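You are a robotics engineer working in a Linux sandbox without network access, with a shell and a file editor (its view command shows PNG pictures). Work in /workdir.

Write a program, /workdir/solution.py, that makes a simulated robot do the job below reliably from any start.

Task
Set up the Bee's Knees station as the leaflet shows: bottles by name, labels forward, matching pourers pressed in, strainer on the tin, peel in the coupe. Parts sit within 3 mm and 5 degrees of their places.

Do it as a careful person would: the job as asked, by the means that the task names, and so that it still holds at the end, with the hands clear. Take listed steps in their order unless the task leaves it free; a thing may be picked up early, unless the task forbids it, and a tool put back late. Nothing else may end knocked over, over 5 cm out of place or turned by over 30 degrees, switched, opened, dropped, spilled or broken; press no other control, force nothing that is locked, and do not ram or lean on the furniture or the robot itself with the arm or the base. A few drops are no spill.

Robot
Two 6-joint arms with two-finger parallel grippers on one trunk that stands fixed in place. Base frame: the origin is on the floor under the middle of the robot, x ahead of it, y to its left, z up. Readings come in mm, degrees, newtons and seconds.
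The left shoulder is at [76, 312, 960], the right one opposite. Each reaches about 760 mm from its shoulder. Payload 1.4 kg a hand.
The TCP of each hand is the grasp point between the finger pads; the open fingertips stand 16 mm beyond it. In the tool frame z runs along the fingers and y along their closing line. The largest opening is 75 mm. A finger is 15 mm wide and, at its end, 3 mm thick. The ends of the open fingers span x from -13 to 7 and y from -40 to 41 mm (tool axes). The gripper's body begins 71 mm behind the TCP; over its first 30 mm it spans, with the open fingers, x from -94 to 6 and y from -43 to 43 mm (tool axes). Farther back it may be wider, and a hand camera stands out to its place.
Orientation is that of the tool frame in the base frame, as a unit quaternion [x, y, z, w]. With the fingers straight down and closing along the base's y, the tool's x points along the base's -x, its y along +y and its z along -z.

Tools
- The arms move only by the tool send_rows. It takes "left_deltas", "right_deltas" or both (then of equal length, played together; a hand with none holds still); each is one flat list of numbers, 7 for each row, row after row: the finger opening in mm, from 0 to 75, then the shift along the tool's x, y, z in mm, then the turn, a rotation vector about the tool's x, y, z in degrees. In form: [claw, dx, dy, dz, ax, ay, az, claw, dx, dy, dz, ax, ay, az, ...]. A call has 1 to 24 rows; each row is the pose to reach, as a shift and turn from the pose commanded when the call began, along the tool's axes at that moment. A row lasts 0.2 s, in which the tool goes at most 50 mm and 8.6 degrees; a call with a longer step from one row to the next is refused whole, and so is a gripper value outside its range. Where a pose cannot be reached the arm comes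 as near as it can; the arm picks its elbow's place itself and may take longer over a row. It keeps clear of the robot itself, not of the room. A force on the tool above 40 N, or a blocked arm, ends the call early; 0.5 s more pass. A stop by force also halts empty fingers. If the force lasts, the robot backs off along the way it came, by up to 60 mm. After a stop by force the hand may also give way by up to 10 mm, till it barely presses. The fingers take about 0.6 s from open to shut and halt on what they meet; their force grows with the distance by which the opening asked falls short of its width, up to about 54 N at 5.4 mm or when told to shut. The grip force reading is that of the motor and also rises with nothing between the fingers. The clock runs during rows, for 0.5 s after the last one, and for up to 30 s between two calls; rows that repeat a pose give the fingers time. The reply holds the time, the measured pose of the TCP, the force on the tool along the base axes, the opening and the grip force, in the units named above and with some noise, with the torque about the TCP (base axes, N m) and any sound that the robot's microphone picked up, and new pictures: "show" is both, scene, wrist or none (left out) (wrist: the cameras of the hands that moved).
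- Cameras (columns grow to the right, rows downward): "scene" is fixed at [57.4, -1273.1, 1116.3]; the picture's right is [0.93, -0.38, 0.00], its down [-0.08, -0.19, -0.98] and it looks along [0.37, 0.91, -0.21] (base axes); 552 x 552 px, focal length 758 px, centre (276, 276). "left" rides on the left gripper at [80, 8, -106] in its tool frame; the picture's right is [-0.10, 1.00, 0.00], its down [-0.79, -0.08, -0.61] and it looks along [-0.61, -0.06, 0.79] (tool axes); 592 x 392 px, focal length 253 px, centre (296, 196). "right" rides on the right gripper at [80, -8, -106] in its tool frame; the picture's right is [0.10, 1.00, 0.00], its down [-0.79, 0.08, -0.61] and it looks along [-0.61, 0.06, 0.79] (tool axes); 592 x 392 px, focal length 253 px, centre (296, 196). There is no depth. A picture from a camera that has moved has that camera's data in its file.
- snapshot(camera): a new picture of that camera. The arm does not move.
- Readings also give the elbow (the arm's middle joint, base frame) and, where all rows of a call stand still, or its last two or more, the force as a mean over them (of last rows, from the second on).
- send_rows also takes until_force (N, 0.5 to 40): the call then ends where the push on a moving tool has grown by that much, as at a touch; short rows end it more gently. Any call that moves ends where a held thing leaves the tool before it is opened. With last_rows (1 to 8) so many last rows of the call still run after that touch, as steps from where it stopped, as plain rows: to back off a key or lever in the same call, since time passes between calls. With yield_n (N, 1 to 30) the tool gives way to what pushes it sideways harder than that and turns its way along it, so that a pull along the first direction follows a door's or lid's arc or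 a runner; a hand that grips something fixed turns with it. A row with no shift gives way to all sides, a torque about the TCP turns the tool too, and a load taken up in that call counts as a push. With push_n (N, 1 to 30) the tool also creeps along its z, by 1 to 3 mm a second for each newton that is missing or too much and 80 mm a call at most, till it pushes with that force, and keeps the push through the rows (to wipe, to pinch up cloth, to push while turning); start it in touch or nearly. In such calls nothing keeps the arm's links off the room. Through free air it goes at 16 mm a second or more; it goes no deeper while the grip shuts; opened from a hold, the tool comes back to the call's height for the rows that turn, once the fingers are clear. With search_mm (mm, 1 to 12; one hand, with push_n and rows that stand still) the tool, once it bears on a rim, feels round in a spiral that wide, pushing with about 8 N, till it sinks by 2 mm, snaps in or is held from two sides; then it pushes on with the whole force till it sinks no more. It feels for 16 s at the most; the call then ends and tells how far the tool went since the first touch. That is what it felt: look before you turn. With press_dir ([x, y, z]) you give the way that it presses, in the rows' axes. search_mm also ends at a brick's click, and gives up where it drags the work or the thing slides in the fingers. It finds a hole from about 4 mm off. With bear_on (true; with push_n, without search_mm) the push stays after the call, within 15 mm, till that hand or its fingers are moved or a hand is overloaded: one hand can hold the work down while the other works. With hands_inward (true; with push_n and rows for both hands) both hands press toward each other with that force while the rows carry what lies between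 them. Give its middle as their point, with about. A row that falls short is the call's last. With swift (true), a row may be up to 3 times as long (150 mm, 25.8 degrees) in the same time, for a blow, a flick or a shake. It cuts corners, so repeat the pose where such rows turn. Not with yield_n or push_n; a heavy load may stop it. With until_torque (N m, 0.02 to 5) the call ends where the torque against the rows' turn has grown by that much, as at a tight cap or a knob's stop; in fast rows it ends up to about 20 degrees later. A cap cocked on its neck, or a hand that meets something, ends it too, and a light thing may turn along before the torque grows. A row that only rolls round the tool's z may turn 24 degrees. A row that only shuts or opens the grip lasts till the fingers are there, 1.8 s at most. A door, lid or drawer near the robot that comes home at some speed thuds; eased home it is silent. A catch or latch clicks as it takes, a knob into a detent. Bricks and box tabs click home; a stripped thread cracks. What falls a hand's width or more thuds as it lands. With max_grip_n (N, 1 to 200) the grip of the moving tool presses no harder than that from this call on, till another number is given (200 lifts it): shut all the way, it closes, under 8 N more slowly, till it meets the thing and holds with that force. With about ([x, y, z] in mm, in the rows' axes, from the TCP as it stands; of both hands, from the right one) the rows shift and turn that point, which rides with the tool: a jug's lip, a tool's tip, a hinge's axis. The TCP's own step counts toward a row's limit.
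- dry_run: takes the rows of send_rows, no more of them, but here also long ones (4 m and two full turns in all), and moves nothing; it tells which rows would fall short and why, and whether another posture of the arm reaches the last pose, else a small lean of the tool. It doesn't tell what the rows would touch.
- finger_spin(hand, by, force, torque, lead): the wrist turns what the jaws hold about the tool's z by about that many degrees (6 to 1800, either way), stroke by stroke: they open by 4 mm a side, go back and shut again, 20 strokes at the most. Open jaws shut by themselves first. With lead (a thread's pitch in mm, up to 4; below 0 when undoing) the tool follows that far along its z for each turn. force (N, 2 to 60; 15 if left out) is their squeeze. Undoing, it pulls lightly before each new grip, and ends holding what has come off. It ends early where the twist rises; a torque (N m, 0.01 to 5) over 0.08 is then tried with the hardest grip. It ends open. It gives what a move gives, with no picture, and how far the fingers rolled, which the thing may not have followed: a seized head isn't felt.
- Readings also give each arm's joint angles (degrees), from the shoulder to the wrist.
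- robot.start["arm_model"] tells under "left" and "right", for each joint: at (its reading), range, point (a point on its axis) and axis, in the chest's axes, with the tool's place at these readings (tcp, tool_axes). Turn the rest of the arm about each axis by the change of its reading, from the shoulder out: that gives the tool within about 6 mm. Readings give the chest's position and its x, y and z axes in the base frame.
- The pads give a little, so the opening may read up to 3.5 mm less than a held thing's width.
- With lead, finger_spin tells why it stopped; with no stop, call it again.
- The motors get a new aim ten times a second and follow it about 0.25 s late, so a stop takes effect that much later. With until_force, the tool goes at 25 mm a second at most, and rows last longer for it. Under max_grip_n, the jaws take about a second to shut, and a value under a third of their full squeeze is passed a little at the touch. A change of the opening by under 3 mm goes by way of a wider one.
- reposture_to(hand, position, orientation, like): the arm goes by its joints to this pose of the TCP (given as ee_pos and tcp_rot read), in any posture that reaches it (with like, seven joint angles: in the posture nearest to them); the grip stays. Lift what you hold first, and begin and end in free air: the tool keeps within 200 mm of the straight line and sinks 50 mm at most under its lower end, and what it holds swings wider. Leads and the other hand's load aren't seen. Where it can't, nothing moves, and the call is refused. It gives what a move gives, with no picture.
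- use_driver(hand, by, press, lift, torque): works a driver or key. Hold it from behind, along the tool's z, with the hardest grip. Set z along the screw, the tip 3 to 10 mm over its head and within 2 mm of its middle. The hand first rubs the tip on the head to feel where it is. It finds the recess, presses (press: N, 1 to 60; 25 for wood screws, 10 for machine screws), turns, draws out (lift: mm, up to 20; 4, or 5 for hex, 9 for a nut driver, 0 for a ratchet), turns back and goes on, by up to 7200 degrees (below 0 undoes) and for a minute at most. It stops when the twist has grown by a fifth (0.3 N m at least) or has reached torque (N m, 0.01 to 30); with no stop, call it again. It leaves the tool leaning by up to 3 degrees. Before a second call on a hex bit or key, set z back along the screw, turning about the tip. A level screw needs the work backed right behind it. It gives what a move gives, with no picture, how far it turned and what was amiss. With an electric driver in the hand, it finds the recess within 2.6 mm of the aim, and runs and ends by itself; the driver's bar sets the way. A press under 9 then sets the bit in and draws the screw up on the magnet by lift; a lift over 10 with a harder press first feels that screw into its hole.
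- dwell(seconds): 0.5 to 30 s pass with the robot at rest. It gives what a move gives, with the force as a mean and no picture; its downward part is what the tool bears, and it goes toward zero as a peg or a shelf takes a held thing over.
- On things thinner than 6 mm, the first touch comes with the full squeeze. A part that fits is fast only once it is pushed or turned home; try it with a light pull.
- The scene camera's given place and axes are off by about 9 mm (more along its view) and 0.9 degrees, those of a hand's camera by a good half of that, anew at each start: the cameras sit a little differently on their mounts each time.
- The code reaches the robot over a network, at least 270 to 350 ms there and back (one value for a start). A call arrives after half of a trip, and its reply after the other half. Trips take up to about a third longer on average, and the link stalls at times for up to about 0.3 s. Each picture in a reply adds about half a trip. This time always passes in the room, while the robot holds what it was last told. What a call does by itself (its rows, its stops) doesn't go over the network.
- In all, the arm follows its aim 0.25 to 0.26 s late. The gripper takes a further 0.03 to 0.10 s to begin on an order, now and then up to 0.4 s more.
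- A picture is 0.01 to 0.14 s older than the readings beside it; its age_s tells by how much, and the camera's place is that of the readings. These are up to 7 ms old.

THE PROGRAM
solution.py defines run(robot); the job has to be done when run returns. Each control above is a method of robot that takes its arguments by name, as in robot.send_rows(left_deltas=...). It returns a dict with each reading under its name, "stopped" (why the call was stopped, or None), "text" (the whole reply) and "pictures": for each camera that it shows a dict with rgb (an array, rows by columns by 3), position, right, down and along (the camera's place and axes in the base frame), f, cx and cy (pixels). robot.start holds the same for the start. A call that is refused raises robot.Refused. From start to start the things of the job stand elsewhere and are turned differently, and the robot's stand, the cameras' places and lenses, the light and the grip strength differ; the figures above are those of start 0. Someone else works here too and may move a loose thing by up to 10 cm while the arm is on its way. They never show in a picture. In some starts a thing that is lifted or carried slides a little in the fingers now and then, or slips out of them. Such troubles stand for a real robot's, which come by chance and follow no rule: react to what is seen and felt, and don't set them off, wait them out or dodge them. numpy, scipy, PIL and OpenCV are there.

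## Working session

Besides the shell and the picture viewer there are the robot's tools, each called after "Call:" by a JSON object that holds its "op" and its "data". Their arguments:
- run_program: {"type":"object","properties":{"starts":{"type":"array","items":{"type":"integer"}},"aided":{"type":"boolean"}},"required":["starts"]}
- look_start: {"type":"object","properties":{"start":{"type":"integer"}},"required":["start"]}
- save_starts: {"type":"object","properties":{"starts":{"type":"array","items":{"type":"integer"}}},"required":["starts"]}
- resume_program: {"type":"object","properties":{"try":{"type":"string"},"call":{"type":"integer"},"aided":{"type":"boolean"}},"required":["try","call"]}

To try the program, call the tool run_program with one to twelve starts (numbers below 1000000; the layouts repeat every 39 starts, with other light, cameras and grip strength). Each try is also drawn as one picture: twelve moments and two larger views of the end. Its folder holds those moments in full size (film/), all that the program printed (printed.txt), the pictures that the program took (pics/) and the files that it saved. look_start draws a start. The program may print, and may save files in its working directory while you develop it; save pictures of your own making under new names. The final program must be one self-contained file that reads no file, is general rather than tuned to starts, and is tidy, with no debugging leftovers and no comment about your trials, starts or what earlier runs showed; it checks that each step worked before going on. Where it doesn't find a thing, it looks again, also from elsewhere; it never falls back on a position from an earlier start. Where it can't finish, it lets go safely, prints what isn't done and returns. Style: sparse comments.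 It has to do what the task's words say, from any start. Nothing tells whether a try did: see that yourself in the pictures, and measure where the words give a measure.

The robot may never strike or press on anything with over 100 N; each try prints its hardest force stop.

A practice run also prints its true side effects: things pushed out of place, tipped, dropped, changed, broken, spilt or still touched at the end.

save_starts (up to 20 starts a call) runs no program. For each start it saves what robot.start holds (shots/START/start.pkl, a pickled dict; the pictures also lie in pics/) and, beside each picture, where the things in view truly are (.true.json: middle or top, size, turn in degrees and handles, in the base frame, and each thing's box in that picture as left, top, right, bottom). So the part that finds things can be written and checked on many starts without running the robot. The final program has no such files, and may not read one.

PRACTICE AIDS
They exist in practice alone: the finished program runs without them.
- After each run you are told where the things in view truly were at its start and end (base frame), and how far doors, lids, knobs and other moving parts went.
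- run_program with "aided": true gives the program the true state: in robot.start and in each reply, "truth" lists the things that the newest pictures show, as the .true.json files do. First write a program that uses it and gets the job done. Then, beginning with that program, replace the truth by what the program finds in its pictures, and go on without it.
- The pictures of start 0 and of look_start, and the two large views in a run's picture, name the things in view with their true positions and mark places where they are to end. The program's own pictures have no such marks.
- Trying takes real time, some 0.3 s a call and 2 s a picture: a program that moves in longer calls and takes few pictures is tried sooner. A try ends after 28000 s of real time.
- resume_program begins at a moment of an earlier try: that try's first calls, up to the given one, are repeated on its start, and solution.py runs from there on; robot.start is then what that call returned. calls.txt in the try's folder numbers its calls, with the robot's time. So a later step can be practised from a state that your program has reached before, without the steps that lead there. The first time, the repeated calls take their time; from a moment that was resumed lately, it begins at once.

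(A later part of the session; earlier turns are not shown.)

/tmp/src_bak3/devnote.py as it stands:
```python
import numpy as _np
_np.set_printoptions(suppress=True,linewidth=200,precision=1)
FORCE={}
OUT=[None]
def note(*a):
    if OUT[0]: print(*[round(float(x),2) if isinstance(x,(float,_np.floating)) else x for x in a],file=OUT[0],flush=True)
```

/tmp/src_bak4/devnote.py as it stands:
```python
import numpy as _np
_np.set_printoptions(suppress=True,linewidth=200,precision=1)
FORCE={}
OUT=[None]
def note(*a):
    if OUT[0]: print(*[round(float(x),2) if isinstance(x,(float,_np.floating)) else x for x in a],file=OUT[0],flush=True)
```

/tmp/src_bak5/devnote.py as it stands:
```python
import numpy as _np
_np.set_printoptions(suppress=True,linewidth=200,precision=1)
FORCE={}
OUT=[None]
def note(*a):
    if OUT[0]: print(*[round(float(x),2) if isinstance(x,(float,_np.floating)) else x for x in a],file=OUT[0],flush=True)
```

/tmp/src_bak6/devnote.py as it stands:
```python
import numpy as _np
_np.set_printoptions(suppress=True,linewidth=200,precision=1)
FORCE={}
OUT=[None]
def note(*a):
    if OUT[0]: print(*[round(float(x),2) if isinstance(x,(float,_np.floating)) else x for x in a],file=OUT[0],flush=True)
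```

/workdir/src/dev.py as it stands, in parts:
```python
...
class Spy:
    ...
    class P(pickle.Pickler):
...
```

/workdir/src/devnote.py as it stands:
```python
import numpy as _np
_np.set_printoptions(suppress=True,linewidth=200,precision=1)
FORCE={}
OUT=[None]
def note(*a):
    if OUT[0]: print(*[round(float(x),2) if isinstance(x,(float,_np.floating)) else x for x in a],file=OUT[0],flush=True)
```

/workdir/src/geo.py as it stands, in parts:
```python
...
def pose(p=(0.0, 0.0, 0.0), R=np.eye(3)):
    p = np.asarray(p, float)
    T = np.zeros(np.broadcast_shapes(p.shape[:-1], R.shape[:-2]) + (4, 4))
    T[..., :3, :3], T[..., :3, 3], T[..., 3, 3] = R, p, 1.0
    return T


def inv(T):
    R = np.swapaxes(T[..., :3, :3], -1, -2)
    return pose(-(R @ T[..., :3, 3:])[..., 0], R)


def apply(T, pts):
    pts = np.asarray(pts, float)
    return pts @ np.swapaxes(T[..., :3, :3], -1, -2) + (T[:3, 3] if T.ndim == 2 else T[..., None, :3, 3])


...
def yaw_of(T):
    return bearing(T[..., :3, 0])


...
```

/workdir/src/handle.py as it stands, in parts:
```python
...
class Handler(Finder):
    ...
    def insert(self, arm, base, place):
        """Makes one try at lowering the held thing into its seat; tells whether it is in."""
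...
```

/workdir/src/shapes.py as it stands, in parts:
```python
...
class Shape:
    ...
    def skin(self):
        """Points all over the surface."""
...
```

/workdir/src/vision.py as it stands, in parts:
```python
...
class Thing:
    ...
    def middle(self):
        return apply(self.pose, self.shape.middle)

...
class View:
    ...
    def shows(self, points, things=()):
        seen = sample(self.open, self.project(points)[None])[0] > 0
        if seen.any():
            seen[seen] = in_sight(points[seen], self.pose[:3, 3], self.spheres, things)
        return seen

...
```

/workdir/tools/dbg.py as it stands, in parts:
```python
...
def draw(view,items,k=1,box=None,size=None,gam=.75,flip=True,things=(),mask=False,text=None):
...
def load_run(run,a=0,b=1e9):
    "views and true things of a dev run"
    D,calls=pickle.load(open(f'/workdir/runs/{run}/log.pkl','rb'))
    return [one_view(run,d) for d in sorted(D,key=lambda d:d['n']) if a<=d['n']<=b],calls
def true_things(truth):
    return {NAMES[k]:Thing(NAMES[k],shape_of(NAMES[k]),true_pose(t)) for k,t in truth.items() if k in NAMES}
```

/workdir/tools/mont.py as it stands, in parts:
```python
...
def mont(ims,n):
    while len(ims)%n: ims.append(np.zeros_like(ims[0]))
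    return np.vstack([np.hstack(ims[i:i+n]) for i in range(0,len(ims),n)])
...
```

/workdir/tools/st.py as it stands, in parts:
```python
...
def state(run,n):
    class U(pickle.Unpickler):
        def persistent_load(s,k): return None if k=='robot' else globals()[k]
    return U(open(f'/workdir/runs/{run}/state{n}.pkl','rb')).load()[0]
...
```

```bash
cd /workdir; cat tools/st.py; cat tools/ed.py; cat tools/build.py; cat src/dev.py 2>/dev/null || cat tools/dev.py
```

```text
import os,sys;os.environ["OPENBLAS_NUM_THREADS"]="1";sys.path.insert(0,'/workdir/tools')
from dbg import *
from station import *
import devnote
Grasp.__new__.__defaults__=(0.,)
def state(run,n):
    class U(pickle.Unpickler):
        def persistent_load(s,k): return None if k=='robot' else globals()[k]
    return U(open(f'/workdir/runs/{run}/state{n}.pkl','rb')).load()[0]
def verbose(): devnote.OUT[0]=sys.stdout
class Ed:
    def __init__(s,m): s.f=m if '/' in m else f'/workdir/src/{m}.py';s.s=open(s.f).read()
    def __enter__(s): return s
    def __call__(s,a,b):
        assert s.s.count(a)==1,(s.s.count(a),a)
        s.s=s.s.replace(a,b)
    def span(s,a,b,new):
        i=s.s.index(a);j=s.s.index(b,i+1) if b else len(s.s);s.s=s.s[:i]+new+s.s[j:]
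    def __exit__(s,t,*a):
        if t is None: open(s.f,'w').write(s.s)
# build.py final | build.py dev [extra.py ...]
import sys,re,os
mods=[m for m in 'geo shapes vision body arm scene watch find handle station'.split() if os.path.exists(f'/workdir/src/{m}.py')]
final=sys.argv[1]=='final';out=[]
for m in mods:
    s=open(f'/workdir/src/{m}.py').read()
    s=re.sub(r'^from (%s) import \*\n'%'|'.join(mods),'',s,flags=re.M)
    if final: s=re.sub(r'^(from devnote import \*| *note\(.*)\n','',s,flags=re.M)
    out.append(s.strip('\n'))
s='\n\n\n'.join(out)+'\n'
if not final:
    s='import os,sys;os.environ["OPENBLAS_NUM_THREADS"]="1";sys.path.insert(0,"/workdir/src")\n'+s.replace('def run(robot)','def main(robot)')+open('/workdir/src/dev.py').read()
    for f in sys.argv[2:]: s+='\n'+open(f).read()
open('/workdir/solution.py','w').write(s);compile(s,'solution.py','exec');print(len(s.split('\n')),'lines')
# development helpers: logging of views, truth and notes
import pickle,time,os,sys,traceback
import devnote
class Spy:
    def __init__(s,robot):
        s.r=robot;s.start=robot.start;s.Refused=robot.Refused;s.n=0;s.truth={};s.calls=[];s.see(robot.start)
    def see(s,r):
        for t in r.get('truth') or []: s.truth[t['name']]=dict(t,n=s.n)
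        for h in ('left','right'): devnote.FORCE[h]=r.get(h+'_wrist_force')
        for p in (r.get('pictures') or {}).values(): p['n']=s.n;p['truth']=dict(s.truth)
    def __getattr__(s,k):
        def f(**kw):
            r=getattr(s.r,k)(**kw);s.n+=1;s.see(r)
            s.calls.append((s.n,k,kw,{a:b for a,b in r.items() if a not in('pictures','text')}))
            odd={a:b for a,b in r.items() if a not in s.start and 'mean force' not in a and 'joints allow' not in a and a not in('text','truth','stopped','taken','stops so far')}
            if odd or r.get('stopped'): note('  REPLY',s.n,r.get('stopped'),odd)
            return r
        return f
VIEWS=[];JOINTS=[]
def _patch():
    old=Watch.register
    def register(self,arm,shot):
        picture=shot.picture;devnote.OUT[0].write('%d'%picture['n'])
        v=old(self,arm,shot);cv2.imwrite('view%d.png'%picture['n'],v.rgb[:,:,::-1]);v.n=picture['n'];v.hand=arm.hand
        VIEWS[:]=[d for d in VIEWS if d['n']!=v.n]
        VIEWS.append(dict(n=v.n,f=v.f,centre=v.centre,hand=arm.hand,pose=v.pose,cov=v.cov,spheres=v.spheres,open=np.packbits(v.open),shot=tuple(shot[:6]),truth=picture['truth'],on_board=v.on_board,
            est={t.name:t.pose for t in self.known()},held=[a.held and a.held.name for a in self.arms],tools=[a.tool() for a in self.arms],widths=[a.width for a in self.arms]))
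        return v
    Watch.register=register
    old_read=Arm.read
    def read(self,reply):
        old_read(self,reply);JOINTS.append([self.robot.n,self.hand,self.q,self.command,self.load])
    Arm.read=read
    old_send=Arm.send
    def send(self,*a,**k):
        try: return old_send(self,*a,**k)
        finally: JOINTS[-1][3]=self.command
    Arm.send=send
    old_bring=Station.bring
    def bring(self,thing,*a):
        note('CHECKPOINT',checkpoint(self),thing.name)
        if STOP and thing.name==STOP: raise SystemError('stop')
        return old_bring(self,thing,*a)
    Station.bring=bring
    old_init=Scene.__init__
    def init(self,*a): old_init(self,*a);LIVE.append(self)
    Scene.__init__=init
LIVE=[]
def checkpoint(st):
    spy=st.arms[0].robot
    class P(pickle.Pickler):
        def persistent_id(s,o): return 'robot' if o is spy else o.__name__ if isinstance(o,type) and globals().get(o.__name__) is o else None
    P(open('state%d.pkl'%spy.n,'wb')).dump((st,spy.truth));return spy.n
RESUME=STOP=None;Grasp.__new__.__defaults__=(0.,)
def resume(spy):
    run,n=RESUME
    class U(pickle.Unpickler):
        def persistent_load(s,k): return spy if k=='robot' else globals()[k]
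    st,spy.truth=U(open(f'/workdir/runs/{run}/state{n}.pkl','rb')).load();spy.n=n;LIVE.append(st)
    for t in st.things.values(): t.shape.skin_points=None
    for a in st.arms:
        for k,v in dict(trail=np.zeros((0,6)),sounds='',near=None,grasp=None,source=None,dropped=None).items(): a.__dict__.setdefault(k,v)
    for t in st.things.values():
        for k,v in Thing('',None).__dict__.items(): t.__dict__.setdefault(k,v)
        if isinstance(t.shape,Board): t.shape=Board()
    if 'done' not in st.__dict__:
        todo=st.__dict__.pop('todo');st.hazards={};st.done=[st.things[n] for n in st.ORDER if n not in todo]
        st.seats={st.things[n]:(st.things[st.seats[n][0]],*st.seats[n][1:]) for n in st.ORDER}
        for t in st.done: t.fast='pourer' in t.name
    after_resume(st)
def after_resume(st): st.carry_on();st.withdraw()
_patch()
def run(robot):
    devnote.OUT[0]=open('notes.txt','w');spy=Spy(robot);t0=time.time()
    try: resume(spy) if RESUME else main(spy)
    except Exception:
        note('CRASH',[(f.name,f.lineno) for f in traceback.extract_tb(sys.exc_info()[2])],repr(sys.exc_info()[1]));LIVE and note('END',checkpoint(LIVE[0]));print(traceback.format_exc()[-90:])
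    else: LIVE and note('END',checkpoint(LIVE[0]))
    pickle.dump((VIEWS,spy.calls),open('log.pkl','wb'))
    pickle.dump(JOINTS,open('joints.pkl','wb'))
    print('real',round(time.time()-t0),'cpu',round(time.process_time()),'calls',spy.n,'pics',len(VIEWS))
```

```bash
cd /workdir; cat src/watch.py; grep -v "^[0-9]*  *reg" runs/041_start66/notes.txt | cut -c1-170 | tail -40
```

```text
from scene import *
# ---------------------------------------------------------------- looking


class Watch(Scene):
    """Takes pictures with the hand cameras and places them by the board."""

    def __init__(self, robot, things):
        self.calibration = Calibration()
        super().__init__([Arm(robot, hand, self.calibration) for hand in SIDE], things)
        self.board = self.things["board"]

    def go(self, arm, choices):
        """Takes an arm to the first of some postures that it can get to."""
        for attempt in range(5):
            try:
                return arm.travel(self.route(arm, choices[0], attempt > 2 or len(choices) == 1))
            except Slip:
                raise
            except Trouble as trouble:
                note("  barred", trouble, choices[0])
                choices = [q for q in choices if np.abs(q - choices[0]).max() > 25] or choices
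            if attempt > 1:
                self.hazards = {thing: (*area, top - 25) for thing, (*area, top) in self.hazards.items()}
        raise Trouble(f"the {arm.hand} arm has no free way")

    def park(self, arm):
        q = np.array([50 * SIDE[arm.hand], -12, 88, 75, 0, 0])
        if np.abs(arm.q - q).max() > 3:
            self.go(arm, [q])

    def make_way(self, arm):
        """Parks the other arm if it can be done, and first this one if that is what bars it."""
        with contextlib.suppress(Trouble):
            return self.park(self.other(arm))
        if not arm.held and not arm.near:
            self.park(arm)
            self.park(self.other(arm))

    def develop(self, arm, shot):
        """Makes a view of a picture, and gives with it the terms of the calibration."""
        T, H, S = self.calibration.camera(shot)
        finger = FINGER_HULL + (0, shot.width / 2, 0)
        own = [apply(inv(arm.mount()), hull) for hull in (finger, finger * (1, -1, 1), PALM_HULL)]
        return View(shot.picture, T, np.zeros((6, 6)), own, shot.spheres), H, S

    def on_board(self, thing):
        return (np.abs(apply(inv(self.board.pose), thing.pose[:3, 3])) < self.board.shape.half)[:2].all()

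    def follow_board(self):
        for thing in self.known(self.board, *(arm.held for arm in self.arms)):
            if self.on_board(thing):
                thing.pose = self.calibration.board() @ inv(self.board.pose) @ thing.pose
        self.board.pose = self.calibration.board()

    def clearness(self, arm, shot):
        view, _, S = self.develop(arm, shot)
        return best_fit(self.board.shape, self.board.pose, S, [view], self.known(self.board)).quality

    def register(self, arm, shot):
        """Places a picture by the board, where that is in it, and learns the arm's errors from it."""
        view, H, S = self.develop(arm, shot)
        fit = best_fit(self.board.shape, self.board.pose, S, [view], self.known(self.board))
        miss = offset(self.board.pose, fit.pose)
        view.on_board = fit.seen > 40 and fit.quality > 0.35 and miss @ np.linalg.solve(S, miss) < 36
        note("  look", arm.hand, "board", fit.seen, fit.quality, np.sqrt(miss @ np.linalg.solve(S, miss)), miss)
        if view.on_board:
            self.calibration.learn(H, S, fit.pose, fit.cov)
            self.follow_board()
            view.pose, S = self.board.pose @ inv(fit.pose) @ view.pose, fit.cov
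        L = lever(view.pose[:3, 3] - self.board.pose[:3, 3])
        view.cov = L @ S @ L.T
        self.audit(view)
        return view

    def audit(self, view):
        """Casts doubt on the things that a view does not show where they should be."""
        shifts = RNG.normal(size=(150, 6)) * (2, 2, 1.5, 0, 0, 0)
        for thing in self.known(self.things["leaflet"], *(arm.held for arm in self.arms)):
            skin, others = apply(thing.pose, thing.shape.skin()[::2]), self.known(thing)
            if norm(thing.middle() - view.pose[:3, 3]) > 420 or view.shows(skin, others).mean() < 0.6:
                continue
            trace = Trace(view, thing.shape, thing.pose, spread(2, 2, 2, 0, 0, 0), others)
            if len(trace.weight) > 20:
                score = trace.agreement(shifts, 1.0).max() / trace.weight.sum()
                thing.doubt = max(thing.doubt + (0.2 - score) / 0.08, min(thing.doubt, 0.0))
                note("  doubt", thing.name, score, thing.doubt) if score < 0.2 else 0
                if thing.doubt > 1 and not self.on_board(thing):
                    self.keep_off(thing)

    def pin(self, view, thing):
        """Corrects the place of a view by a thing in it."""
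        L = lever(thing.pose[:3, 3] - view.pose[:3, 3])
        S, view.cov = L @ view.cov @ L.T + spread(0.5, 0.5, 0.5, 0.1, 0.1, 0.1), np.zeros((6, 6))
        fit = Fit(thing.shape, thing.pose, S, [view], self.known(thing))
        note("  pin", thing.name, fit.seen, fit.quality, offset(thing.pose, fit.pose))
        if fit.quality > 0.2:
            view.pose, S = thing.pose @ inv(fit.pose) @ view.pose, fit.cov
        L = lever(view.pose[:3, 3] - thing.pose[:3, 3])
        view.cov = L @ S @ L.T

    def look(self, arm):
        return self.register(arm, arm.snapshot(self.other(arm)))

    def look_at(self, arm, *wish, **details):
        arm.claw = 0.0
        self.go(arm, self.vantage(arm, *wish, **details))
        return arm.snapshot(self.other(arm))

    def find_board(self, arm):
        guesses = np.column_stack(grid(np.arange(250, 640, 55), np.arange(-275, 280, 55), TABLE))
        guesses = guesses[np.argsort(norm(guesses - (430, 0, TABLE)))]
        for x, y, tilt in ((360, 110, 10), (380, 20, 25), (290, 170, 4)):
            arm.claw = 0.0
            self.go(arm, [arm.solve(pose([x, y * SIDE[arm.hand], 1020], aim(-10 * SIDE[arm.hand], tilt)))[0]])
            shot = arm.snapshot(self.other(arm))
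            view = self.develop(arm, shot)[0]
            for guess in pose(guesses, rot("z", -90)):
                fit = Fit(self.board.shape, guess, spread(20, 20, 12, 2.5, 2.5, 7), [view], self.known(self.board))
                if fit.seen > 90 and fit.quality > 0.45:
                    self.calibration.move_board(fit.pose)
                    self.calibration.learn(*self.calibration.camera(shot)[1:], fit.pose, fit.cov + spread(5, 5, 5, 1, 1, 1))
                    self.follow_board()
                    self.front = self.board.pose[0, 3] + 200
                    return
        raise Trouble("the board is not to be seen")

    def find_fingers(self, arm, pictures):
        """Learns the camera's mount from the outline of the shut fingers."""
        part = self.calibration.part[arm.hand]
        T, H = inv(arm.mount()), np.zeros((6, len(self.calibration.x)))
        H[:, part.start:part.start + 6] = -lever(T[:3, 3])
        S = H @ self.calibration.P @ H.T + spread(0.2, 0.2, 0.2, 0.2, 0.2, 0.2)
        fit = Fit(ShutFingers(), T, S, [View(p, np.eye(4), np.zeros((6, 6)), [], np.zeros((0, 4))) for p in pictures])
        note("  fingers", fit.quality, offset(T, fit.pose))
        if fit.quality > 0.3:
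            self.calibration.learn(H, S, nudge(self.calibration.board(), offset(T, fit.pose)), fit.cov)

    def calibrate(self):
        """Looks at the board with each wrist turned in many ways."""
        corners, shots = np.column_stack(grid((-110, 0, 110), (-70, 0, 70), Board.TOP)), {}
        for arm in self.arms:
            self.make_way(arm)
            if self.board.pose is None:
                self.find_board(arm)
            shots[arm], taken, postures, blank = [], [], [arm.q], (self.calibration.x, self.calibration.P)

            def dislike(toward, q):
                return 2 * np.maximum(0.7 - toward[:, 2], 0) - distance.cdist(q, postures).min(1) / 70

            while len(shots[arm]) < 7:
                if len(taken) > 15:
                    raise Trouble(f"the {arm.hand} arm could not be calibrated")
                shot = self.look_at(arm, apply(self.board.pose, corners), 260, dislike, [self.board])
                postures.append(arm.q)
                # Learning anew, from the clearest picture on, keeps a wrong early fit from taking hold.
                self.calibration.x, self.calibration.P = blank
                self.follow_board()
                taken = sorted(taken + [(-self.clearness(arm, shot), len(taken), shot)])
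                shots[arm] = [shot for *_, shot in taken if self.register(arm, shot).on_board]
        # A second pass starts from errors that are nearly right, where the filter's linear terms hold.
        self.calibration.forget()
        for arm in self.arms:
            self.find_fingers(arm, [shot.picture for shot in shots[arm]])
            for shot in shots[arm]:
                self.register(arm, shot)
        self.calibration.anchor()
        self.board.doubt = 0.0
        return [self.register(arm, shot) for arm in self.arms for shot in shots[arm]]

    def scan(self, arm, cells, count):
        """Views that between them show each of some points from several sides."""
        self.make_way(arm)
        views, need = [], np.ones(len(cells))
        for _ in range(count):
            used = unit(np.array([view.pose[:3, 3] for view in views] + [(0, 0, 0)]) - need @ cells / need.sum())

            def dislike(toward, q):
                return -3 * np.minimum(toward[:, 2], 0.8) - distance.cdist(toward, used).min(1).clip(0, 0.5)

            views.append(self.register(arm, self.look_at(arm, cells, 230, dislike, worth=4 * need / need.sum())))
            need[views[-1].shows(cells, self.known()) & (norm(cells - views[-1].pose[:3, 3]) < 500)] *= 0.5
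        return views
72  look right board 9.2 0.56 1.11 [-0.1  0.8  0.7  0.1  0.   0. ]
  route right 24 2
75  look right board 84.6 0.67 1.42 [-0.4  1.7  0.7  0.1 -0.   0.1]
  route right 24 2
78  look right board 0.0 0.0 0.0 [0. 0. 0. 0. 0. 0.]
  route right 24 2
81  look right board 0.0 0.0 0.0 [0. 0. 0. 0. 0. 0.]
  route right 24 2
  route left 24 2
85  look left board 171.9 0.66 1.9 [-0.9  0.8 -1.   0.1  0.  -0.1]
  route left 24 2
88  look left board 28.0 0.57 0.34 [ 1.3 -1.4  0.6 -0.2 -0.2 -0. ]
  route left 24 2
91  look left board 62.3 0.45 1.54 [ 1.5  0.6  0.3  0.  -0.1  0.1]
  route left 24 2
94  look left board 193.7 0.49 0.94 [ 0.5  0.3 -0.3  0.1 -0.1 -0. ]
  route left 24 2
97  look left board 189.9 0.68 1.4 [-0.5  1.  -0.7  0.1  0.  -0. ]
  route left 24 2
100  look left board 54.2 0.52 0.56 [-0.3  0.2 -0.3  0.   0.  -0. ]
  route left 24 2
103  look left board 149.5 0.68 1.06 [ 0.1  0.7 -0.4  0.1 -0.   0. ]
  search holder [ 467.9 -305.4  740.5] 95.67 0.18 q 0.78 0.72 132.47 220.0 4
  search tin [ 621.4 -500.5  739.7] 0.0 0.34 q 0.53 0.41 150.78 372.6 4
  search jigger [610.4 210.7 740.2] 0.0 0.22 q 0.16 0.1 47.84 338.4 4
  route left 24 2
106  look left board 94.4 0.68 1.33 [ 0.5 -0.6  0.4 -0.  -0.1 -0. ]
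  route left 24 2
109  look left board 0.0 0.0 0.0 [0. 0. 0. 0. 0. 0.]
  route left 24 4
114  look left board 0.0 0.0 0.0 [0. 0. 0. 0. 0. 0.]
  search jigger [608.  207.3 740. ] 0.0 0.15 q 0.08 0.06 21.28 328.4 4
  search jigger [499.6 206.1 739.9] -0.0 0.14 q 0.11 0.1 21.86 299.4 4
  search jigger [363.9 234.7 740.1] -0.0 0.1 q 0.11 0.07 16.06 196.0 4
  search jigger [ 635.6 -507.7  739.8] 0.0 0.1 q 0.08 0.07 4.63 100.9 4
  search jigger [ 789.5 -459.1  740.3] 0.0 0.1 q 0.07 0.04 21.3 297.8 4
  search jigger [ 465.6 -407.9  759.7] -175.6 87.87 q 0.1 0.07 22.97 283.8 4
  route left 24 2
STOPPED Trouble('the right camera has no place to look from')
END 115
```

```bash
cd /workdir; cat tools/dbg.py; ls runs/041_start63/*.pkl runs/041_start66/*.pkl; cat /tmp/t7.py
```

```text
import sys,pickle,time
sys.path.insert(0,'/workdir/src');sys.path.insert(0,'/workdir/tools')
from body import *
from mont import mont
np.set_printoptions(suppress=True,linewidth=200,precision=2)
def meas(r,h): return pose(r[h+'_ee_pos'],Rot.from_quat(r[h+'_tcp_rot']).as_matrix())
def draw(view,items,k=1,box=None,size=None,gam=.75,flip=True,things=(),mask=False,text=None):
    "items: (shape,T)"
    if box=='auto':
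        s,T=items[0];uv=view.project(apply(T,np.stack(grid(*zip(*s.bounds)),1)));c=(uv.min(0)+uv.max(0))/2;h=min((uv.max(0)-uv.min(0)).max()/2+3,260)
        box=(c[0]-h,c[1]-h);k=size/2/h;W=H=size
    else: box=(0,0);W,H=int(592*k),int(392*k)
    M=np.array([[k,0,-k*box[0]],[0,k,-k*box[1]]],float)
    if flip: M=-M+[[0,0,W-1],[0,0,H-1]]
    src=(255*(view.rgb[:,:,::-1]/255.)**gam).astype(np.uint8)
    if mask: src[...,2][view.open==0]|=64
    im=cv2.warpAffine(src,M,(W,H),flags=cv2.INTER_CUBIC)
    for s,T in items:
        t=Trace(view,s,T,np.zeros((6,6)),[o for o in things if o.shape is not s],4)
        if not len(t.weight): continue
        at,tr=t.match(np.zeros(6),.5)
        for u,w in zip(t.uv,tr/t.weight):
            p=np.int32(np.round(M@np.r_[u,1]))
            cv2.rectangle(im,tuple(p),tuple(p+(k>1.6)),(0,255,0) if w>.3 else (0,0,255),-1)
    if text: cv2.putText(im,text,(3,12),0,.4,(255,0,255),1)
    return im
def own_hulls(mount,w):
    f=FINGER_HULL+(0,w/2,0)
    return [apply(inv(mount),h) for h in (f,f*(1,-1,1),PALM_HULL)]
NOS=np.zeros((0,4))
NAMES={'station board':'board','gin service bottle':'gin bottle','lemon service bottle':'lemon bottle','honey service bottle':'honey bottle','gold shaking tin':'tin','gold strainer':'strainer','gold jigger':'jigger','service coupe':'coupe','lemon peel curl':'peel','green pourer':'green pourer','yellow pourer':'yellow pourer','orange pourer':'orange pourer','pourer holder':'holder','peel dish':'dish','station leaflet':'leaflet'}
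def shape_of(n):
    if 'bottle' in n:
        b=Bottle(*dict(gin=((-0.35,0.14),(-0.03,-0.05)),lemon=((0.11,0.9),(-0.05,0.2)),honey=((0.41,0.25),(0.13,0.07)))[n.split()[0]]);b.faces[0]=5;return b
    if 'pourer' in n: return Pourer(*dict(green=(158,.4),yellow=(50,.7),orange=(16,.6))[n.split()[0]])
    return globals()[n.split()[-1].capitalize()]()
def true_pose(t):
    n=NAMES.get(t['name'],'leaflet');R=rot('z',t['yaw'])
    off={'pourer':(-1,0,41.5),'strainer':(37.5,0,6),'peel':(0,0,8)}.get(n.split()[-1],(0,0,t['size'][2]/2))
    return pose(t['centre']-R@off,R)
def load_views(run):
    V,tr=pickle.load(open(f'v/views_{run}.pkl','rb'))
    for v in V: v.image=cv2.GaussianBlur(v.rgb.astype(np.float32),(0,0),.6)
    th={}
    for t in tr:
        n=NAMES.get(t['name']) or ('leaflet' if 'leaflet' in t['name'] and abs(t['centre'][1])<300 else None)
        if n: th[n]=Thing(n,shape_of(n),true_pose(t))
    return V,th

def one_view(run,d):
    v=View.__new__(View);v.__dict__.update(d);v.rgb=cv2.imread(f'/workdir/runs/{run}/view{d["n"]}.png')[:,:,::-1].copy()
    v.open=np.unpackbits(d['open']).reshape(392,592);v.image=cv2.GaussianBlur(v.rgb.astype(np.float32),(0,0),.6)
    if 'f' not in d:
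        import glob,json
        j=json.load(open(sorted(f for f in glob.glob(f'/workdir/runs/{run}/pics/*_{v.hand}.json'))[0]));j=j.get('camera',j)
        v.f,v.centre=j['f'],np.array([j['cx'],j['cy']])-.5
    return v
def load_run(run,a=0,b=1e9):
    "views and true things of a dev run"
    D,calls=pickle.load(open(f'/workdir/runs/{run}/log.pkl','rb'))
    return [one_view(run,d) for d in sorted(D,key=lambda d:d['n']) if a<=d['n']<=b],calls
def true_things(truth):
    return {NAMES[k]:Thing(NAMES[k],shape_of(NAMES[k]),true_pose(t)) for k,t in truth.items() if k in NAMES}
runs/041_start63/joints.pkl
runs/041_start63/log.pkl
runs/041_start63/state192.pkl
runs/041_start63/state291.pkl
runs/041_start63/state390.pkl
runs/041_start63/state486.pkl
runs/041_start63/state604.pkl
runs/041_start63/state888.pkl
runs/041_start66/joints.pkl
runs/041_start66/log.pkl
runs/041_start66/state115.pkl
import sys,re,glob;sys.path.insert(0,'/workdir/tools')
from st import *
for run in sorted(glob.glob('/workdir/runs/03[48]_*')):
    run=run.split('/')[-1];cp=min(int(re.findall(r'state(\d+)',f)[0]) for f in glob.glob(f'/workdir/runs/{run}/state*.pkl'))
    s=state(run,cp);t=s.things['peel'];V=load_run(run,0,cp)[0][14:];old=t.pose;t.pose=None
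    s.close_views=lambda *a:[];s.nearest_arm=lambda p:None
    f=s.search(t,V,apply(s.things['leaflet'].pose,(0,-170,0)),(320,600))
    m=pose(t.shape.middle)
    print(run,f and (round(float(f[0].quality),2),offset(np.eye(4),inv(old@m)@f[0].pose@m).round().tolist()))
```

```bash
cd /workdir; cat src/scene.py; cat > /tmp/t8.py <<'E'
import sys;sys.path.insert(0,'/workdir/tools')
from st import *
run='041_start66';s=state(run,115);V=load_run(run,0,103)[0][14:]
T=true_things(V[-1].truth)
for n,t in T.items(): print(n,t.pose[:3,3])
j=T['jigger']
ims=[]
for v in V[7:]:
    print(v.n,v.shows(apply(j.pose,j.shape.skin()),[t for t in T.values() if t is not j]).mean())
    ims.append(draw(v,[(j.shape,j.pose)],k=.7,text=str(v.n)))
cv2.imwrite('v/a.png',mont(ims,3))
E
python /tmp/t8.py; cat tools/mont.py
```

```text
from arm import *
# ---------------------------------------------------------------- planning

Move = namedtuple("Move", "thing arm grasp place cost")
FAR = 40.0
TURNS = pose(R=rot("z", np.arange(0, 360, 10)))


def backed(T, distance):
    """A grasp drawn back, half upward and half along the fingers."""
    return pose(distance * unit(UP - T[..., :3, 2])) @ T


def leeway(shape, T, grasps):
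    """How near the open gripper comes to a shape at T, on its way in to each grasp."""
    tools = inv(T) @ backed(T @ grasps.pose, np.array([0, 8, 16, 24, 36, 50])[:, None, None])
    centres = apply(tools, GRIPPER[:, :3] + np.multiply.outer(grasps.opening, PARTING))
    return (shape.gap(centres) - GRIPPER[:, 3]).min((0, 2))


def shortest_way(nodes, tips, free):
    """Leads from the first node to the second. Edges are tried as needed; those near a blocked one grow dearer."""
    along = tips - tips[:, None]
    length = norm(along) + 2 * distance.cdist(nodes[:, 3:], nodes[:, 3:])
    cost, good = length + 60, np.zeros(length.shape, bool)
    for _ in range(90):
        before = csgraph.dijkstra(np.where(good, length + 30, cost), indices=1, return_predecessors=True)[1]
        if before[0] < 0:
            break
        way = [0]
        while way[-1] != 1:
            i, j = way[-1], before[way[-1]]
            share = np.linspace(0, 1, int(length[i, j] / 14) + 3)
            blocked = [] if good[i, j] else share[~free(nodes[i] + np.outer(share, nodes[j] - nodes[i]))]
            if len(blocked):
                spot = tips[i] + np.median(blocked) * along[i, j] - tips[:, None]
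                foot = ((spot * along).sum(2) / (norm(along) ** 2 + 1)).clip(0, 1)[..., None] * along
                cost += 200 * np.exp(-(norm(spot - foot) / 45) ** 2)
                cost[i, j] = cost[j, i] = np.inf
                break
            good[i, j] = good[j, i] = True
            way.append(j)
        else:
            return way
    return None


class Scene:
    """The things on the table as far as they are known, and where the arms can go among them."""
    TRUNK, MAST = ((0, 0, 400), (160, 420, 460)), 45.0
    SPAN, WALL = 640.0, 110.0

    def __init__(self, arms, things):
        self.arms, self.things = arms, {thing.name: thing for thing in things}
        self.floor, self.front, self.outline = TABLE + Bottle.HEIGHT, 520.0, np.zeros((0, 2))
        self.hazards = {}

    def other(self, arm):
        return next(a for a in self.arms if a is not arm)

    def known(self, *but):
        return [t for t in self.things.values() if t.pose is not None and t not in but]

    def keep_off(self, thing):
        """Keeps the arms above all places that a thing may have got to."""
        half = thing.shape.half
        self.hazards[thing] = thing.middle()[:2], 100 + half[:2].max(), TABLE + 2 * half[2] + 6

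    def let_fall(self, thing):
        """Supposes a thing that has left the fingers to be on what was under it, or anywhere near."""
        skin, drops = apply(thing.pose, thing.shape.skin()), np.arange(0, 500, 2.0)
        gaps = self.gaps(skin - drops[:, None, None] * UP, 0.0, self.known(thing), TABLE).min(1)
        thing.pose = raised(thing.pose, -drops[np.argmax(gaps < 0)])
        self.keep_off(thing)

    def over_table(self, points):
        p = apply(inv(self.things["leaflet"].pose), points)
        return (np.abs(p[..., 0]) < self.SPAN - 110) & (p[..., 1] > -460)

    def gaps(self, points, radii, things, floor):
        gap = points[..., 2] - floor
        leaflet, flat = self.things["leaflet"].pose, points.reshape(-1, 3)
        if leaflet is None:
            gap = np.minimum(gap, self.front - points[..., 0])
        else:
            p = apply(inv(leaflet), points)
            gap = np.minimum(gap, np.minimum(self.WALL - p[..., 1], np.maximum(self.SPAN - np.abs(p[..., 0]), p[..., 2] - 180)))
        low, high = flat.min(0), flat.max(0)
        for thing in things:
            if box_gap(thing.middle(), (low + high) / 2, (high - low) / 2) < norm(thing.shape.half) + FAR + np.max(radii):
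                gap = np.minimum(gap, thing.gap(points, FAR + radii))
        return np.minimum(gap - radii, FAR)

    def clearance(self, arm, q, tool, width, things, carrying=False):
        """The centres and radii of the arm's spheres and of its load's, and the room around each."""
        points, radii = arm_spheres(arm.hand, q, tool, width)
        upper_arm = list(zip(np.moveaxis(points, -2, 0), radii))[-6:]
        points, radii = points[..., :-6, :], radii[:-6]
        outer = np.arange(len(radii)) < len(GRIPPER) + 5
        if carrying:
            skin = apply(tool @ arm.hold, arm.held.shape.skin())
            n = skin.shape[-2]
            points, radii, outer = np.concatenate([points, skin], -2), np.r_[radii, [2.0] * n], np.r_[outer, [True] * n]
        trunk = np.minimum(box_gap(points, *self.TRUNK), norm(points[..., :2]) - self.MAST)
        for centre, radius in upper_arm:
            trunk = np.minimum(trunk, norm(points - centre[..., None, :]) - radius)
        gap = np.minimum(self.gaps(points, radii, things, self.floor), np.where(outer, trunk - radii, FAR))
        for centre, radius, top in self.hazards.values():
            gap = np.minimum(gap, points[..., 2] - radii - top + 2 * np.maximum(norm(points[..., :2] - centre) - radius, 0))
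        return points, radii, gap

    def room_to_move(self, arm, q, width):
        points, radii, gap = self.clearance(arm, q, arm.tool(q), width, self.known(arm.held), arm.held is not None)
        other = self.other(arm).spheres()[FINGERS:]
        apart = distance.cdist(points.reshape(-1, 3), other[:, :3]) - other[:, 3]
        return points, np.minimum(gap, apart.min(1).reshape(gap.shape) - radii - 15)

    def route(self, arm, goal, tight):
        """Nodes of a free way to the joint angles goal, through narrow gaps only if it may be tight."""
        ends, width = np.array([arm.q, goal]), arm.width if arm.held else arm.claw
        end_points, end_gaps = self.room_to_move(arm, ends, width)
        low, high = np.minimum(LOW + 1, ends.min(0) - 0.1), np.maximum(HIGH - 1, ends.max(0) + 0.1)
        a, b = to_chart(ends)

        def free(u, margin):
            q = from_chart(u)
            points, gap = self.room_to_move(arm, q, width)
            needed = (end_gaps[:, None] - 2 + margin / 120 * norm(points - end_points[:, None])).min(0)
            return (gap >= np.minimum(needed, margin)).all(1) & ((q > low) & (q < high)).all(1)

        for margin, n in [(24, 0), (24, 30), (20, 80)] + [(14, 80), (9, 120)] * tight:
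            wrist, m = 0 if arm.held else 15, 6 * n + 1
            T = links(arm.hand, from_chart(a + np.outer(RNG.uniform(-0.7, 1.7, m).clip(0, 1), b - a)))[-1]
            aside = RNG.normal((-40, 0, 130, 0, 0, 0), (70, 60, 70, wrist, wrist, 20), (m, 6)) * RNG.uniform(0.2, 1.4, (m, 1))
            q, room = ik(arm.hand, nudge(T, aside))
            extra = np.vstack([arm.trail[:0 if arm.held else None], to_chart(np.vstack([q[room > 1], goal]))])
            nodes = np.vstack([a, b, extra[free(extra, margin)][:n]])
            way = shortest_way(nodes, links(arm.hand, from_chart(nodes))[-1][:, :3, 3], lambda u: free(u, margin))
            if way:
                note("  route", arm.hand, margin, len(way))
                return nodes[way]
        raise Trouble(f"the {arm.hand} arm has no free way")

    def vantage(self, arm, points, reach, dislike, ignore=(), worth=None):
        """Joint angles, best first, from which the hand's camera sees the points from about that far."""
        worth = np.full(len(points), 2.5 / len(points)) if worth is None else worth
        n, centre = 5000, worth @ points / worth.sum()
        heading = bearing(centre - shoulder(arm.hand)) + RNG.uniform(-110, 110, n)
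        R = aim(heading, RNG.uniform(-30, 70, n), RNG.normal(0, 22, n))
        far = RNG.uniform(0, 1.0, n)
        ray = unit(np.c_[RNG.uniform(-0.65, 0.65, n), RNG.uniform(-0.55, -0.1, n), np.ones(n)])
        T = pose(centre, R) @ pose(-apply(arm.mount(), ray * reach * np.exp(far)[:, None]))
        q, room = arm.solve(T, 1)
        q, cameras, far = q[room > 3], T[room > 3] @ arm.mount(), far[room > 3]
        x, y, z = np.moveaxis(apply(inv(cameras), points), -1, 0)
        framed = (np.abs(x) < 1.1 * z) & (y > -0.74 * z) & (y < np.minimum(np.abs(x) - 0.15 * z, 0.4 * z))
        cost = far + dislike(unit(cameras[:, :3, 3] - centre), q) + np.abs(q - arm.q).max(1) / 600 - framed @ worth
        order = np.argsort(cost)[:700]
        if len(order):
            order = order[self.room_to_move(arm, q[order], 0.0)[1].min(1) > 25][:60]
        if not len(order):
            raise Trouble(f"the {arm.hand} camera has no place to look from")
        things, spheres = self.known(*ignore), self.other(arm).spheres()
        for i in order:
            cost[i] += (framed[i] & ~in_sight(points, cameras[i, :3, 3], spheres, things)) @ worth
        return q[order[np.argsort(cost[order])]]

    def ease(self, arm, thing, grasps):
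        """The costs of grasps, given in the base frame, for taking or leaving a thing; infinite where they do not fit."""
        (T, opening, width, _), things = grasps, self.known(thing)
        lowest = apply(T, GRIPPER[FINGERS::3, :3])[..., 2].min(1)
        cost = np.where((T[:, 2, 2] < 0.1) & (lowest > TABLE + 10) & (ik(arm.hand, T)[1] > -6), 0.0, np.inf)
        # The fingers may come down to what is under them, but must keep off what is beside them.
        stages = [(raised(T, 3.5), gape) for gape in (opening, width, (opening + width) / 2)]
        stages += [(backed(T, share * thing.shape.approach), opening) for share in (1, 0.4, 0.17)]
        for poses, gape in stages + [(raised(T, thing.shape.lift), width)]:
            alive = np.flatnonzero(cost < np.inf)
            if len(alive):
                q, room = arm.solve(poses[alive], 1)
                fingers, rest = (g.min(1) for g in np.split(self.clearance(arm, q, poses[alive], gape[alive], things)[2], [FINGERS], 1))
                gap = np.minimum(fingers + 4.5, rest + 1.5).clip(0)
                dear = 1.5 * np.exp(-gap / 7) + (3.5 - fingers).clip(0) + 1.2 * np.exp(-room.clip(0) / 3.5)
                cost[alive] += np.where((room > 3) & (fingers > 0) & (rest > 6.5), dear, np.inf)
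        return cost

    def grasp_costs(self, thing, grasps, places):
        """The cost of each arm's each grasp for the thing at each of some places."""
        every = select(grasps, np.tile(np.arange(len(grasps.cost)), len(places)))
        every = every._replace(pose=(places[:, None] @ grasps.pose).reshape(-1, 4, 4))
        key = np.round(every.pose.reshape(-1, 16) @ np.sin(np.arange(1.0, 17) ** 2) + every.opening, 6)
        _, first, again = np.unique(key, return_index=True, return_inverse=True)
        costs = np.hstack([[self.ease(arm, thing, select(every, some)) for arm in self.arms]
                           for some in np.array_split(first, len(first) // 5000 + 1)])
        gap = leeway(thing.shape, places[0], grasps) if thing.shape.topples else FAR
        tight = np.where(gap > 1.5, 0.5 * np.maximum(4 - gap, 0), np.inf)
        return np.hstack([row[again].reshape(len(places), -1) + tight for row in costs])

    def free_spots(self, thing, radius):
        """Places on the table, among the things that stand on it, where a thing can be set down."""
        feet = np.vstack([apply(t.pose, t.shape.skin())[:, :2] for t in self.known()] + [self.outline])
        self.outline = cv2.convexHull(feet.astype(np.float32))[:, 0]
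        low, high = self.outline.min(0), self.outline.max(0)
        spots = np.column_stack(grid(np.arange(low[0], high[0], 20), np.arange(low[1], high[1], 20), TABLE + 5))
        inside = np.array([cv2.pointPolygonTest(self.outline, (float(x), float(y)), True) for x, y, _ in spots])
        room = np.min([t.gap(spots, 0) for t in self.known(thing)], 0) - radius
        room = np.minimum(np.minimum(room, inside + 28 - radius), 60) - norm(spots[:, :2] - (400, 0)) / 40
        kept = []
        for i in np.argsort(-room)[:(room > 10).sum()]:
            if all(norm(spots[i] - other) > 70 for other in kept):
                kept.append(spots[i])
        return [pose(spot - 5 * UP) for spot in kept[:30]]

    def fitting(self, thing, places, base=None):
        skin = apply(places, thing.shape.skin())
        return places[np.min([t.gap(skin, FAR).min(1) for t in self.known(thing, base)], 0) > 12]

    def stops(self, thing, seats=()):
        """Groups of poses, with a cost, at which a thing can wait for another grasp."""
        shape, holder, groups = thing.shape, self.things["holder"], []
        seats = [(T, None, 6.0 * isinstance(shape, Pourer)) for T in self.free_spots(thing, shape.half[1])] + list(seats)
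        if isinstance(shape, Pourer):
            seats += [(holder.pose @ pose([0, y, Holder.SEAT]), holder, 0.0) for y in Holder.HOLES]
        if lean_of(thing.pose) > 20 and (shape.topples or isinstance(shape, Pourer)):
            level = rotvec(unit(np.cross(UP, thing.pose[:3, 2])) * (90 - lean_of(thing.pose))) @ thing.pose[:3, :3]
            lying = pose(shape.half[1] * UP, level) @ pose(-shape.half[2] * UP)
            groups = [(T @ TURNS[::2] @ lying, 0.0) for T in self.free_spots(thing, shape.half[2])[:6]]
        groups += [(self.fitting(thing, T @ TURNS, base), cost) for T, base, cost in seats]
        return [(places, cost) for places, cost in groups if len(places)]

    def next_move(self, thing, goals):
        """The first of at most four moves that bring a thing to a goal; its cost is infinite if there are none."""
        grasps = thing.shape.grasps()
        twist = thing.shape.mass * norm((thing.pose @ grasps.pose)[:, :2, 3] - thing.middle()[:2])
        start = self.grasp_costs(thing, grasps, thing.pose[None]).reshape(2, -1) + (twist - 6).clip(0)
        useful = (grasps.cost < 3.5) | (start.min(0) < np.inf)
        grasps = select(grasps, useful)
        own = np.tile(grasps.cost, (2, 1))
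        for arm, grasp in thing.shunned:
            own[self.arms.index(arm)] += 1.5 * np.exp(-(norm(offset(grasp.pose, grasps.pose)) / 35) ** 2)
        own = own.ravel()
        start = start[:, useful].ravel() + own
        places, table = goals, self.grasp_costs(thing, grasps, goals)
        stops = self.stops(thing) if start.min() < np.inf and (start + table).min() > 5 else []
        if stops:
            between, end = np.vstack([p for p, _ in stops]), table
            there = np.vstack([self.grasp_costs(thing, grasps, p) + cost / 2 for p, cost in stops])
            a, b, via = thing.pose[:3, 3], goals[0, :3, 3], between[:, :3, 3]
            toll = 4 + (norm(via - a) + norm(via - b) - norm(a - b) + 0.3 * norm(via - b)) / 400
            for _ in range(3):
                table = np.vstack([end, there + ((there + own + table.min(0)).min(1) + toll)[:, None]])
            places = np.vstack([goals, between])
        total = start + table
        place, choice = np.unravel_index(total.argmin(), total.shape)
        note(" plan", thing.name, "cost", total[place, choice], start[choice], table[place, choice])
        side, index = divmod(choice, len(grasps.cost))
        return Move(thing, self.arms[side], select(grasps, index), places[place], total[place, choice])
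board [453. -83. 740.]
gin bottle [499. 200. 740.]
lemon bottle [610. 201. 740.]
honey bottle [416. 123. 740.]
tin [ 610. -503.  740.]
strainer [ 480.45 -409.04  740.  ]
jigger [484.  342.  739.5]
coupe [378. 227. 740.]
peel [ 373. -514.  744.]
green pourer [ 458.1  -307.99  746.5 ]
yellow pourer [ 329.71 -327.29  740.5 ]
orange pourer [ 527.1  -301.99  746.5 ]
holder [ 458. -308.  740.]
leaflet [ 679.  -167.   740.5]
dish [ 375. -514.  740.]
85 0.0
88 0.0
91 0.9090909090909091
94 0.0
97 0.0
100 0.5795454545454546
103 0.0
import pickle,sys,numpy as np,cv2
def mont(ims,n):
    while len(ims)%n: ims.append(np.zeros_like(ims[0]))
    return np.vstack([np.hstack(ims[i:i+n]) for i in range(0,len(ims),n)])
if __name__=='__main__':
    cam=sys.argv[1]; ims=[]
    for s in sys.argv[3:]:
        d=pickle.load(open(f'shots/{s}/start.pkl','rb'))
        im=d['pictures'][cam]['rgb'][:,:,::-1].copy()
        cv2.putText(im,s,(5,20),0,0.7,(0,255,0),2)
        ims.append(im)
    cv2.imwrite(sys.argv[2],mont(ims,3))
```

View /workdir/v/a.png

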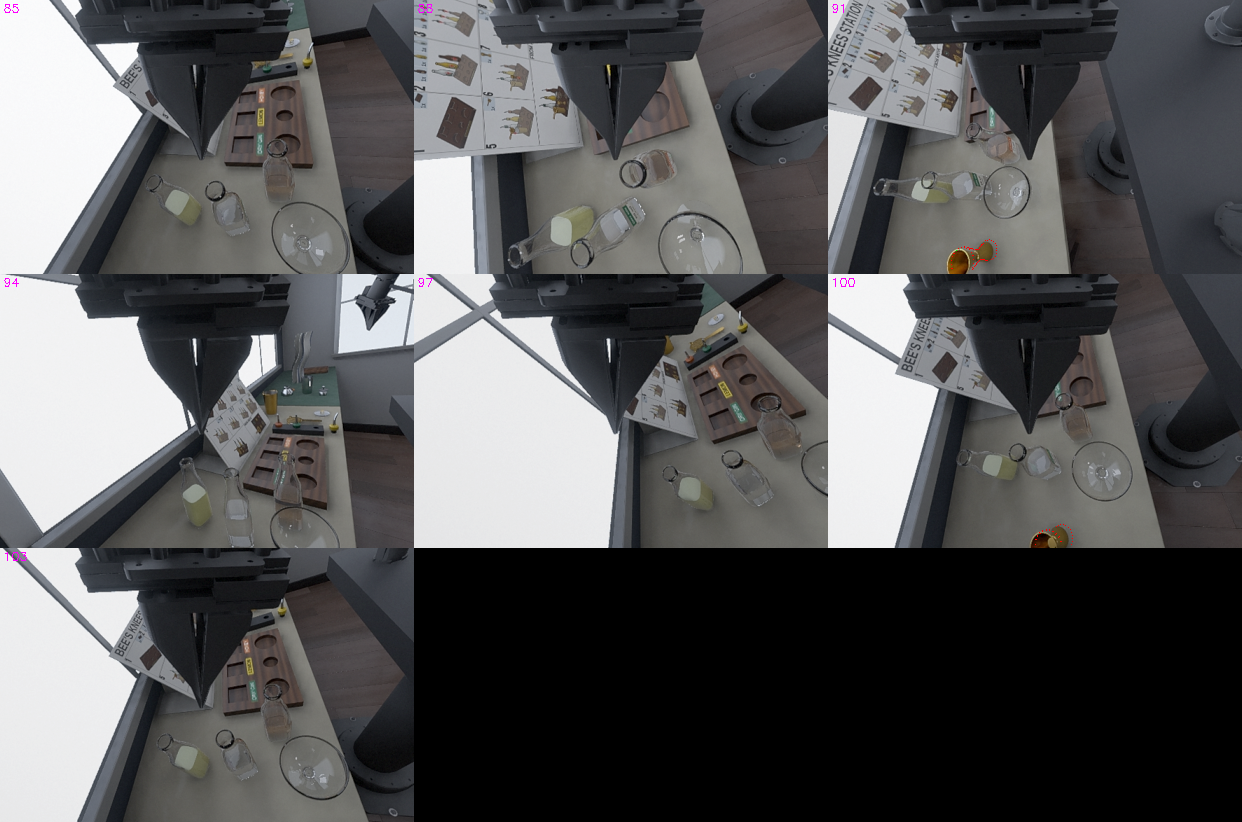

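```bash
cd /workdir; cat > /tmp/t9.py <<'E'
import sys,glob,re;sys.path.insert(0,'/workdir/tools')
from st import *
seen={}
for r in sorted(glob.glob('/workdir/runs/0[234]*')):
    st=int(r.split('start')[1])
    try: D,calls=pickle.load(open(r+'/log.pkl','rb'))
    except Exception: continue
    if not calls or calls[0][0]!=1: continue
    tr={}
    for c in calls[:200]:
        for t in c[3].get('truth') or []: tr.setdefault(t['name'],t)
    T=true_things(tr)
    if len(T)<15 or st in seen: continue
    seen[st]=T
pickle.dump({s:{n:t.pose for n,t in T.items()} for s,T in seen.items()},open('/tmp/layouts.pkl','wb'))
for st in sorted(seen,key=lambda s:(s%39,s)):
    T=seen[st];L=T['leaflet'].pose;P=np.array([apply(inv(L),t.middle()) for n,t in T.items() if n not in('leaflet',)])
    b=apply(inv(L),T['board'].pose[:3,3]);o=apply(inv(L),np.zeros(3))
    print(st,'leaf',L[:2,3].round(),round(yaw_of(L)),'board',b[:2].round(),'robot',o[:2].round(),'x',P[:,0].min().round(),P[:,0].max().round(),'y',P[:,1].min().round(),P[:,1].max().round())
E
python /tmp/t9.py
```

```text
0 leaf [721. -40.] -90 board [   5. -241.] robot [ -40. -721.] x -423.0 449.0 y -301.0 -30.0
1 leaf [719. -91.] -88 board [  14. -242.] robot [-116. -715.] x -431.0 450.0 y -343.0 -15.0
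2 leaf [734.   0.] -90 board [  -0. -229.] robot [  -0. -734.] x -387.0 437.0 y -364.0 -111.0
41 leaf [734.   0.] -90 board [  -0. -229.] robot [  -0. -734.] x -387.0 437.0 y -364.0 -111.0
3 leaf [558.  11.] -90 board [   9. -231.] robot [  11. -558.] x -443.0 458.0 y -329.0 -72.0
4 leaf [630. -17.] -90 board [ -11. -218.] robot [ -17. -630.] x -440.0 416.0 y -336.0 -29.0
43 leaf [630. -17.] -90 board [ -11. -218.] robot [ -17. -630.] x -440.0 416.0 y -336.0 -29.0
5 leaf [ 734. -100.] -90 board [  -0. -237.] robot [-100. -734.] x -411.0 411.0 y -346.0 -28.0
6 leaf [657.  -1.] -90 board [   4. -218.] robot [  -1. -657.] x -387.0 429.0 y -339.0 7.0
45 leaf [657.  -1.] -90 board [   4. -218.] robot [  -1. -657.] x -387.0 429.0 y -339.0 7.0
7 leaf [729.  -6.] -90 board [ -13. -228.] robot [  -6. -729.] x -432.0 440.0 y -330.0 -12.0
8 leaf [584. -50.] -90 board [ -36. -220.] robot [ -50. -584.] x -427.0 431.0 y -346.0 -24.0
9 leaf [584. -50.] -90 board [   9. -224.] robot [ -50. -584.] x -434.0 432.0 y -376.0 -53.0
48 leaf [584. -50.] -90 board [   9. -224.] robot [ -50. -584.] x -434.0 432.0 y -376.0 -53.0
10 leaf [634. -50.] -90 board [  -7. -249.] robot [ -50. -634.] x -433.0 415.0 y -346.0 -95.0
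11 leaf [713. -54.] -88 board [ -14. -229.] robot [ -79. -711.] x -404.0 420.0 y -366.0 15.0
12 leaf [ 720. -122.] -88 board [-104. -219.] robot [-147. -715.] x -453.0 345.0 y -304.0 59.0
51 leaf [ 720. -122.] -88 board [-104. -219.] robot [-147. -715.] x -453.0 345.0 y -304.0 59.0
13 leaf [ 671. -121.] -92 board [  -2. -228.] robot [ -98. -675.] x -480.0 404.0 y -328.0 -41.0
14 leaf [617. -49.] -91 board [  25. -233.] robot [ -38. -618.] x -386.0 464.0 y -330.0 38.0
15 leaf [734.   0.] -90 board [  -2. -244.] robot [  -0. -734.] x -390.0 423.0 y -342.0 -30.0
54 leaf [734.   0.] -90 board [  -2. -244.] robot [  -0. -734.] x -390.0 423.0 y -342.0 -30.0
16 leaf [734. -50.] -90 board [   3. -220.] robot [ -50. -734.] x -433.0 417.0 y -332.0 -27.0
17 leaf [731. -26.] -90 board [ -25. -263.] robot [ -26. -731.] x -451.0 336.0 y -335.0 -9.0
18 leaf [725.  91.] -88 board [ -27. -230.] robot [  66. -728.] x -395.0 419.0 y -365.0 26.0
57 leaf [725.  91.] -88 board [ -27. -230.] robot [  66. -728.] x -395.0 419.0 y -365.0 26.0
19 leaf [684.   0.] -90 board [ -17. -226.] robot [  -0. -684.] x -384.0 449.0 y -350.0 -38.0
20 leaf [ 714. -108.] -90 board [  -3. -230.] robot [-108. -714.] x -394.0 410.0 y -338.0 32.0
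21 leaf [ 684. -100.] -90 board [ -51. -237.] robot [-100. -684.] x -404.0 454.0 y -363.0 -14.0
60 leaf [ 684. -100.] -90 board [ -51. -237.] robot [-100. -684.] x -404.0 454.0 y -363.0 -14.0
22 leaf [634. -50.] -90 board [   2. -232.] robot [ -50. -634.] x -411.0 325.0 y -363.0 -53.0
23 leaf [568. -68.] -90 board [ -68. -213.] robot [ -68. -568.] x -470.0 358.0 y -330.0 -29.0
24 leaf [ 684. -100.] -90 board [  -0. -229.] robot [-100. -684.] x -452.0 437.0 y -363.0 -122.0
63 leaf [ 684. -100.] -90 board [  -0. -229.] robot [-100. -684.] x -452.0 437.0 y -363.0 -122.0
25 leaf [684.   0.] -90 board [   3. -226.] robot [  -0. -684.] x -367.0 420.0 y -350.0 -40.0
26 leaf [614. -49.] -90 board [  -2. -234.] robot [ -49. -614.] x -441.0 415.0 y -331.0 23.0
27 leaf [ 679. -167.] -90 board [ -84. -226.] robot [-167. -679.] x -509.0 347.0 y -350.0 -69.0
66 leaf [ 679. -167.] -90 board [ -84. -226.] robot [-167. -679.] x -509.0 347.0 y -350.0 -69.0
28 leaf [668.  31.] -87 board [  12. -247.] robot [  -4. -669.] x -436.0 469.0 y -343.0 2.0
29 leaf [578. -42.] -89 board [ -33. -226.] robot [ -52. -577.] x -489.0 365.0 y -325.0 3.0
30 leaf [634. -50.] -90 board [   4. -214.] robot [ -50. -634.] x -409.0 460.0 y -375.0 -8.0
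31 leaf [684.   0.] -90 board [   8. -227.] robot [  -0. -684.] x -398.0 433.0 y -327.0 -23.0
32 leaf [618. -22.] -88 board [  26. -233.] robot [ -44. -617.] x -413.0 474.0 y -301.0 -20.0
33 leaf [584. -50.] -90 board [  -0. -221.] robot [ -50. -584.] x -461.0 416.0 y -367.0 23.0
34 leaf [671.  12.] -89 board [   8. -226.] robot [   0. -671.] x -358.0 436.0 y -318.0 2.0
35 leaf [ 684. -100.] -90 board [ -29. -226.] robot [-100. -684.] x -404.0 417.0 y -365.0 -45.0
36 leaf [677.  -3.] -91 board [   3. -239.] robot [   9. -677.] x -425.0 430.0 y -354.0 -10.0
37 leaf [634. -50.] -90 board [  -7. -227.] robot [ -50. -634.] x -436.0 427.0 y -338.0 -37.0
38 leaf [712. -41.] -92 board [  29. -231.] robot [ -16. -713.] x -409.0 435.0 y -296.0 -34.0
```

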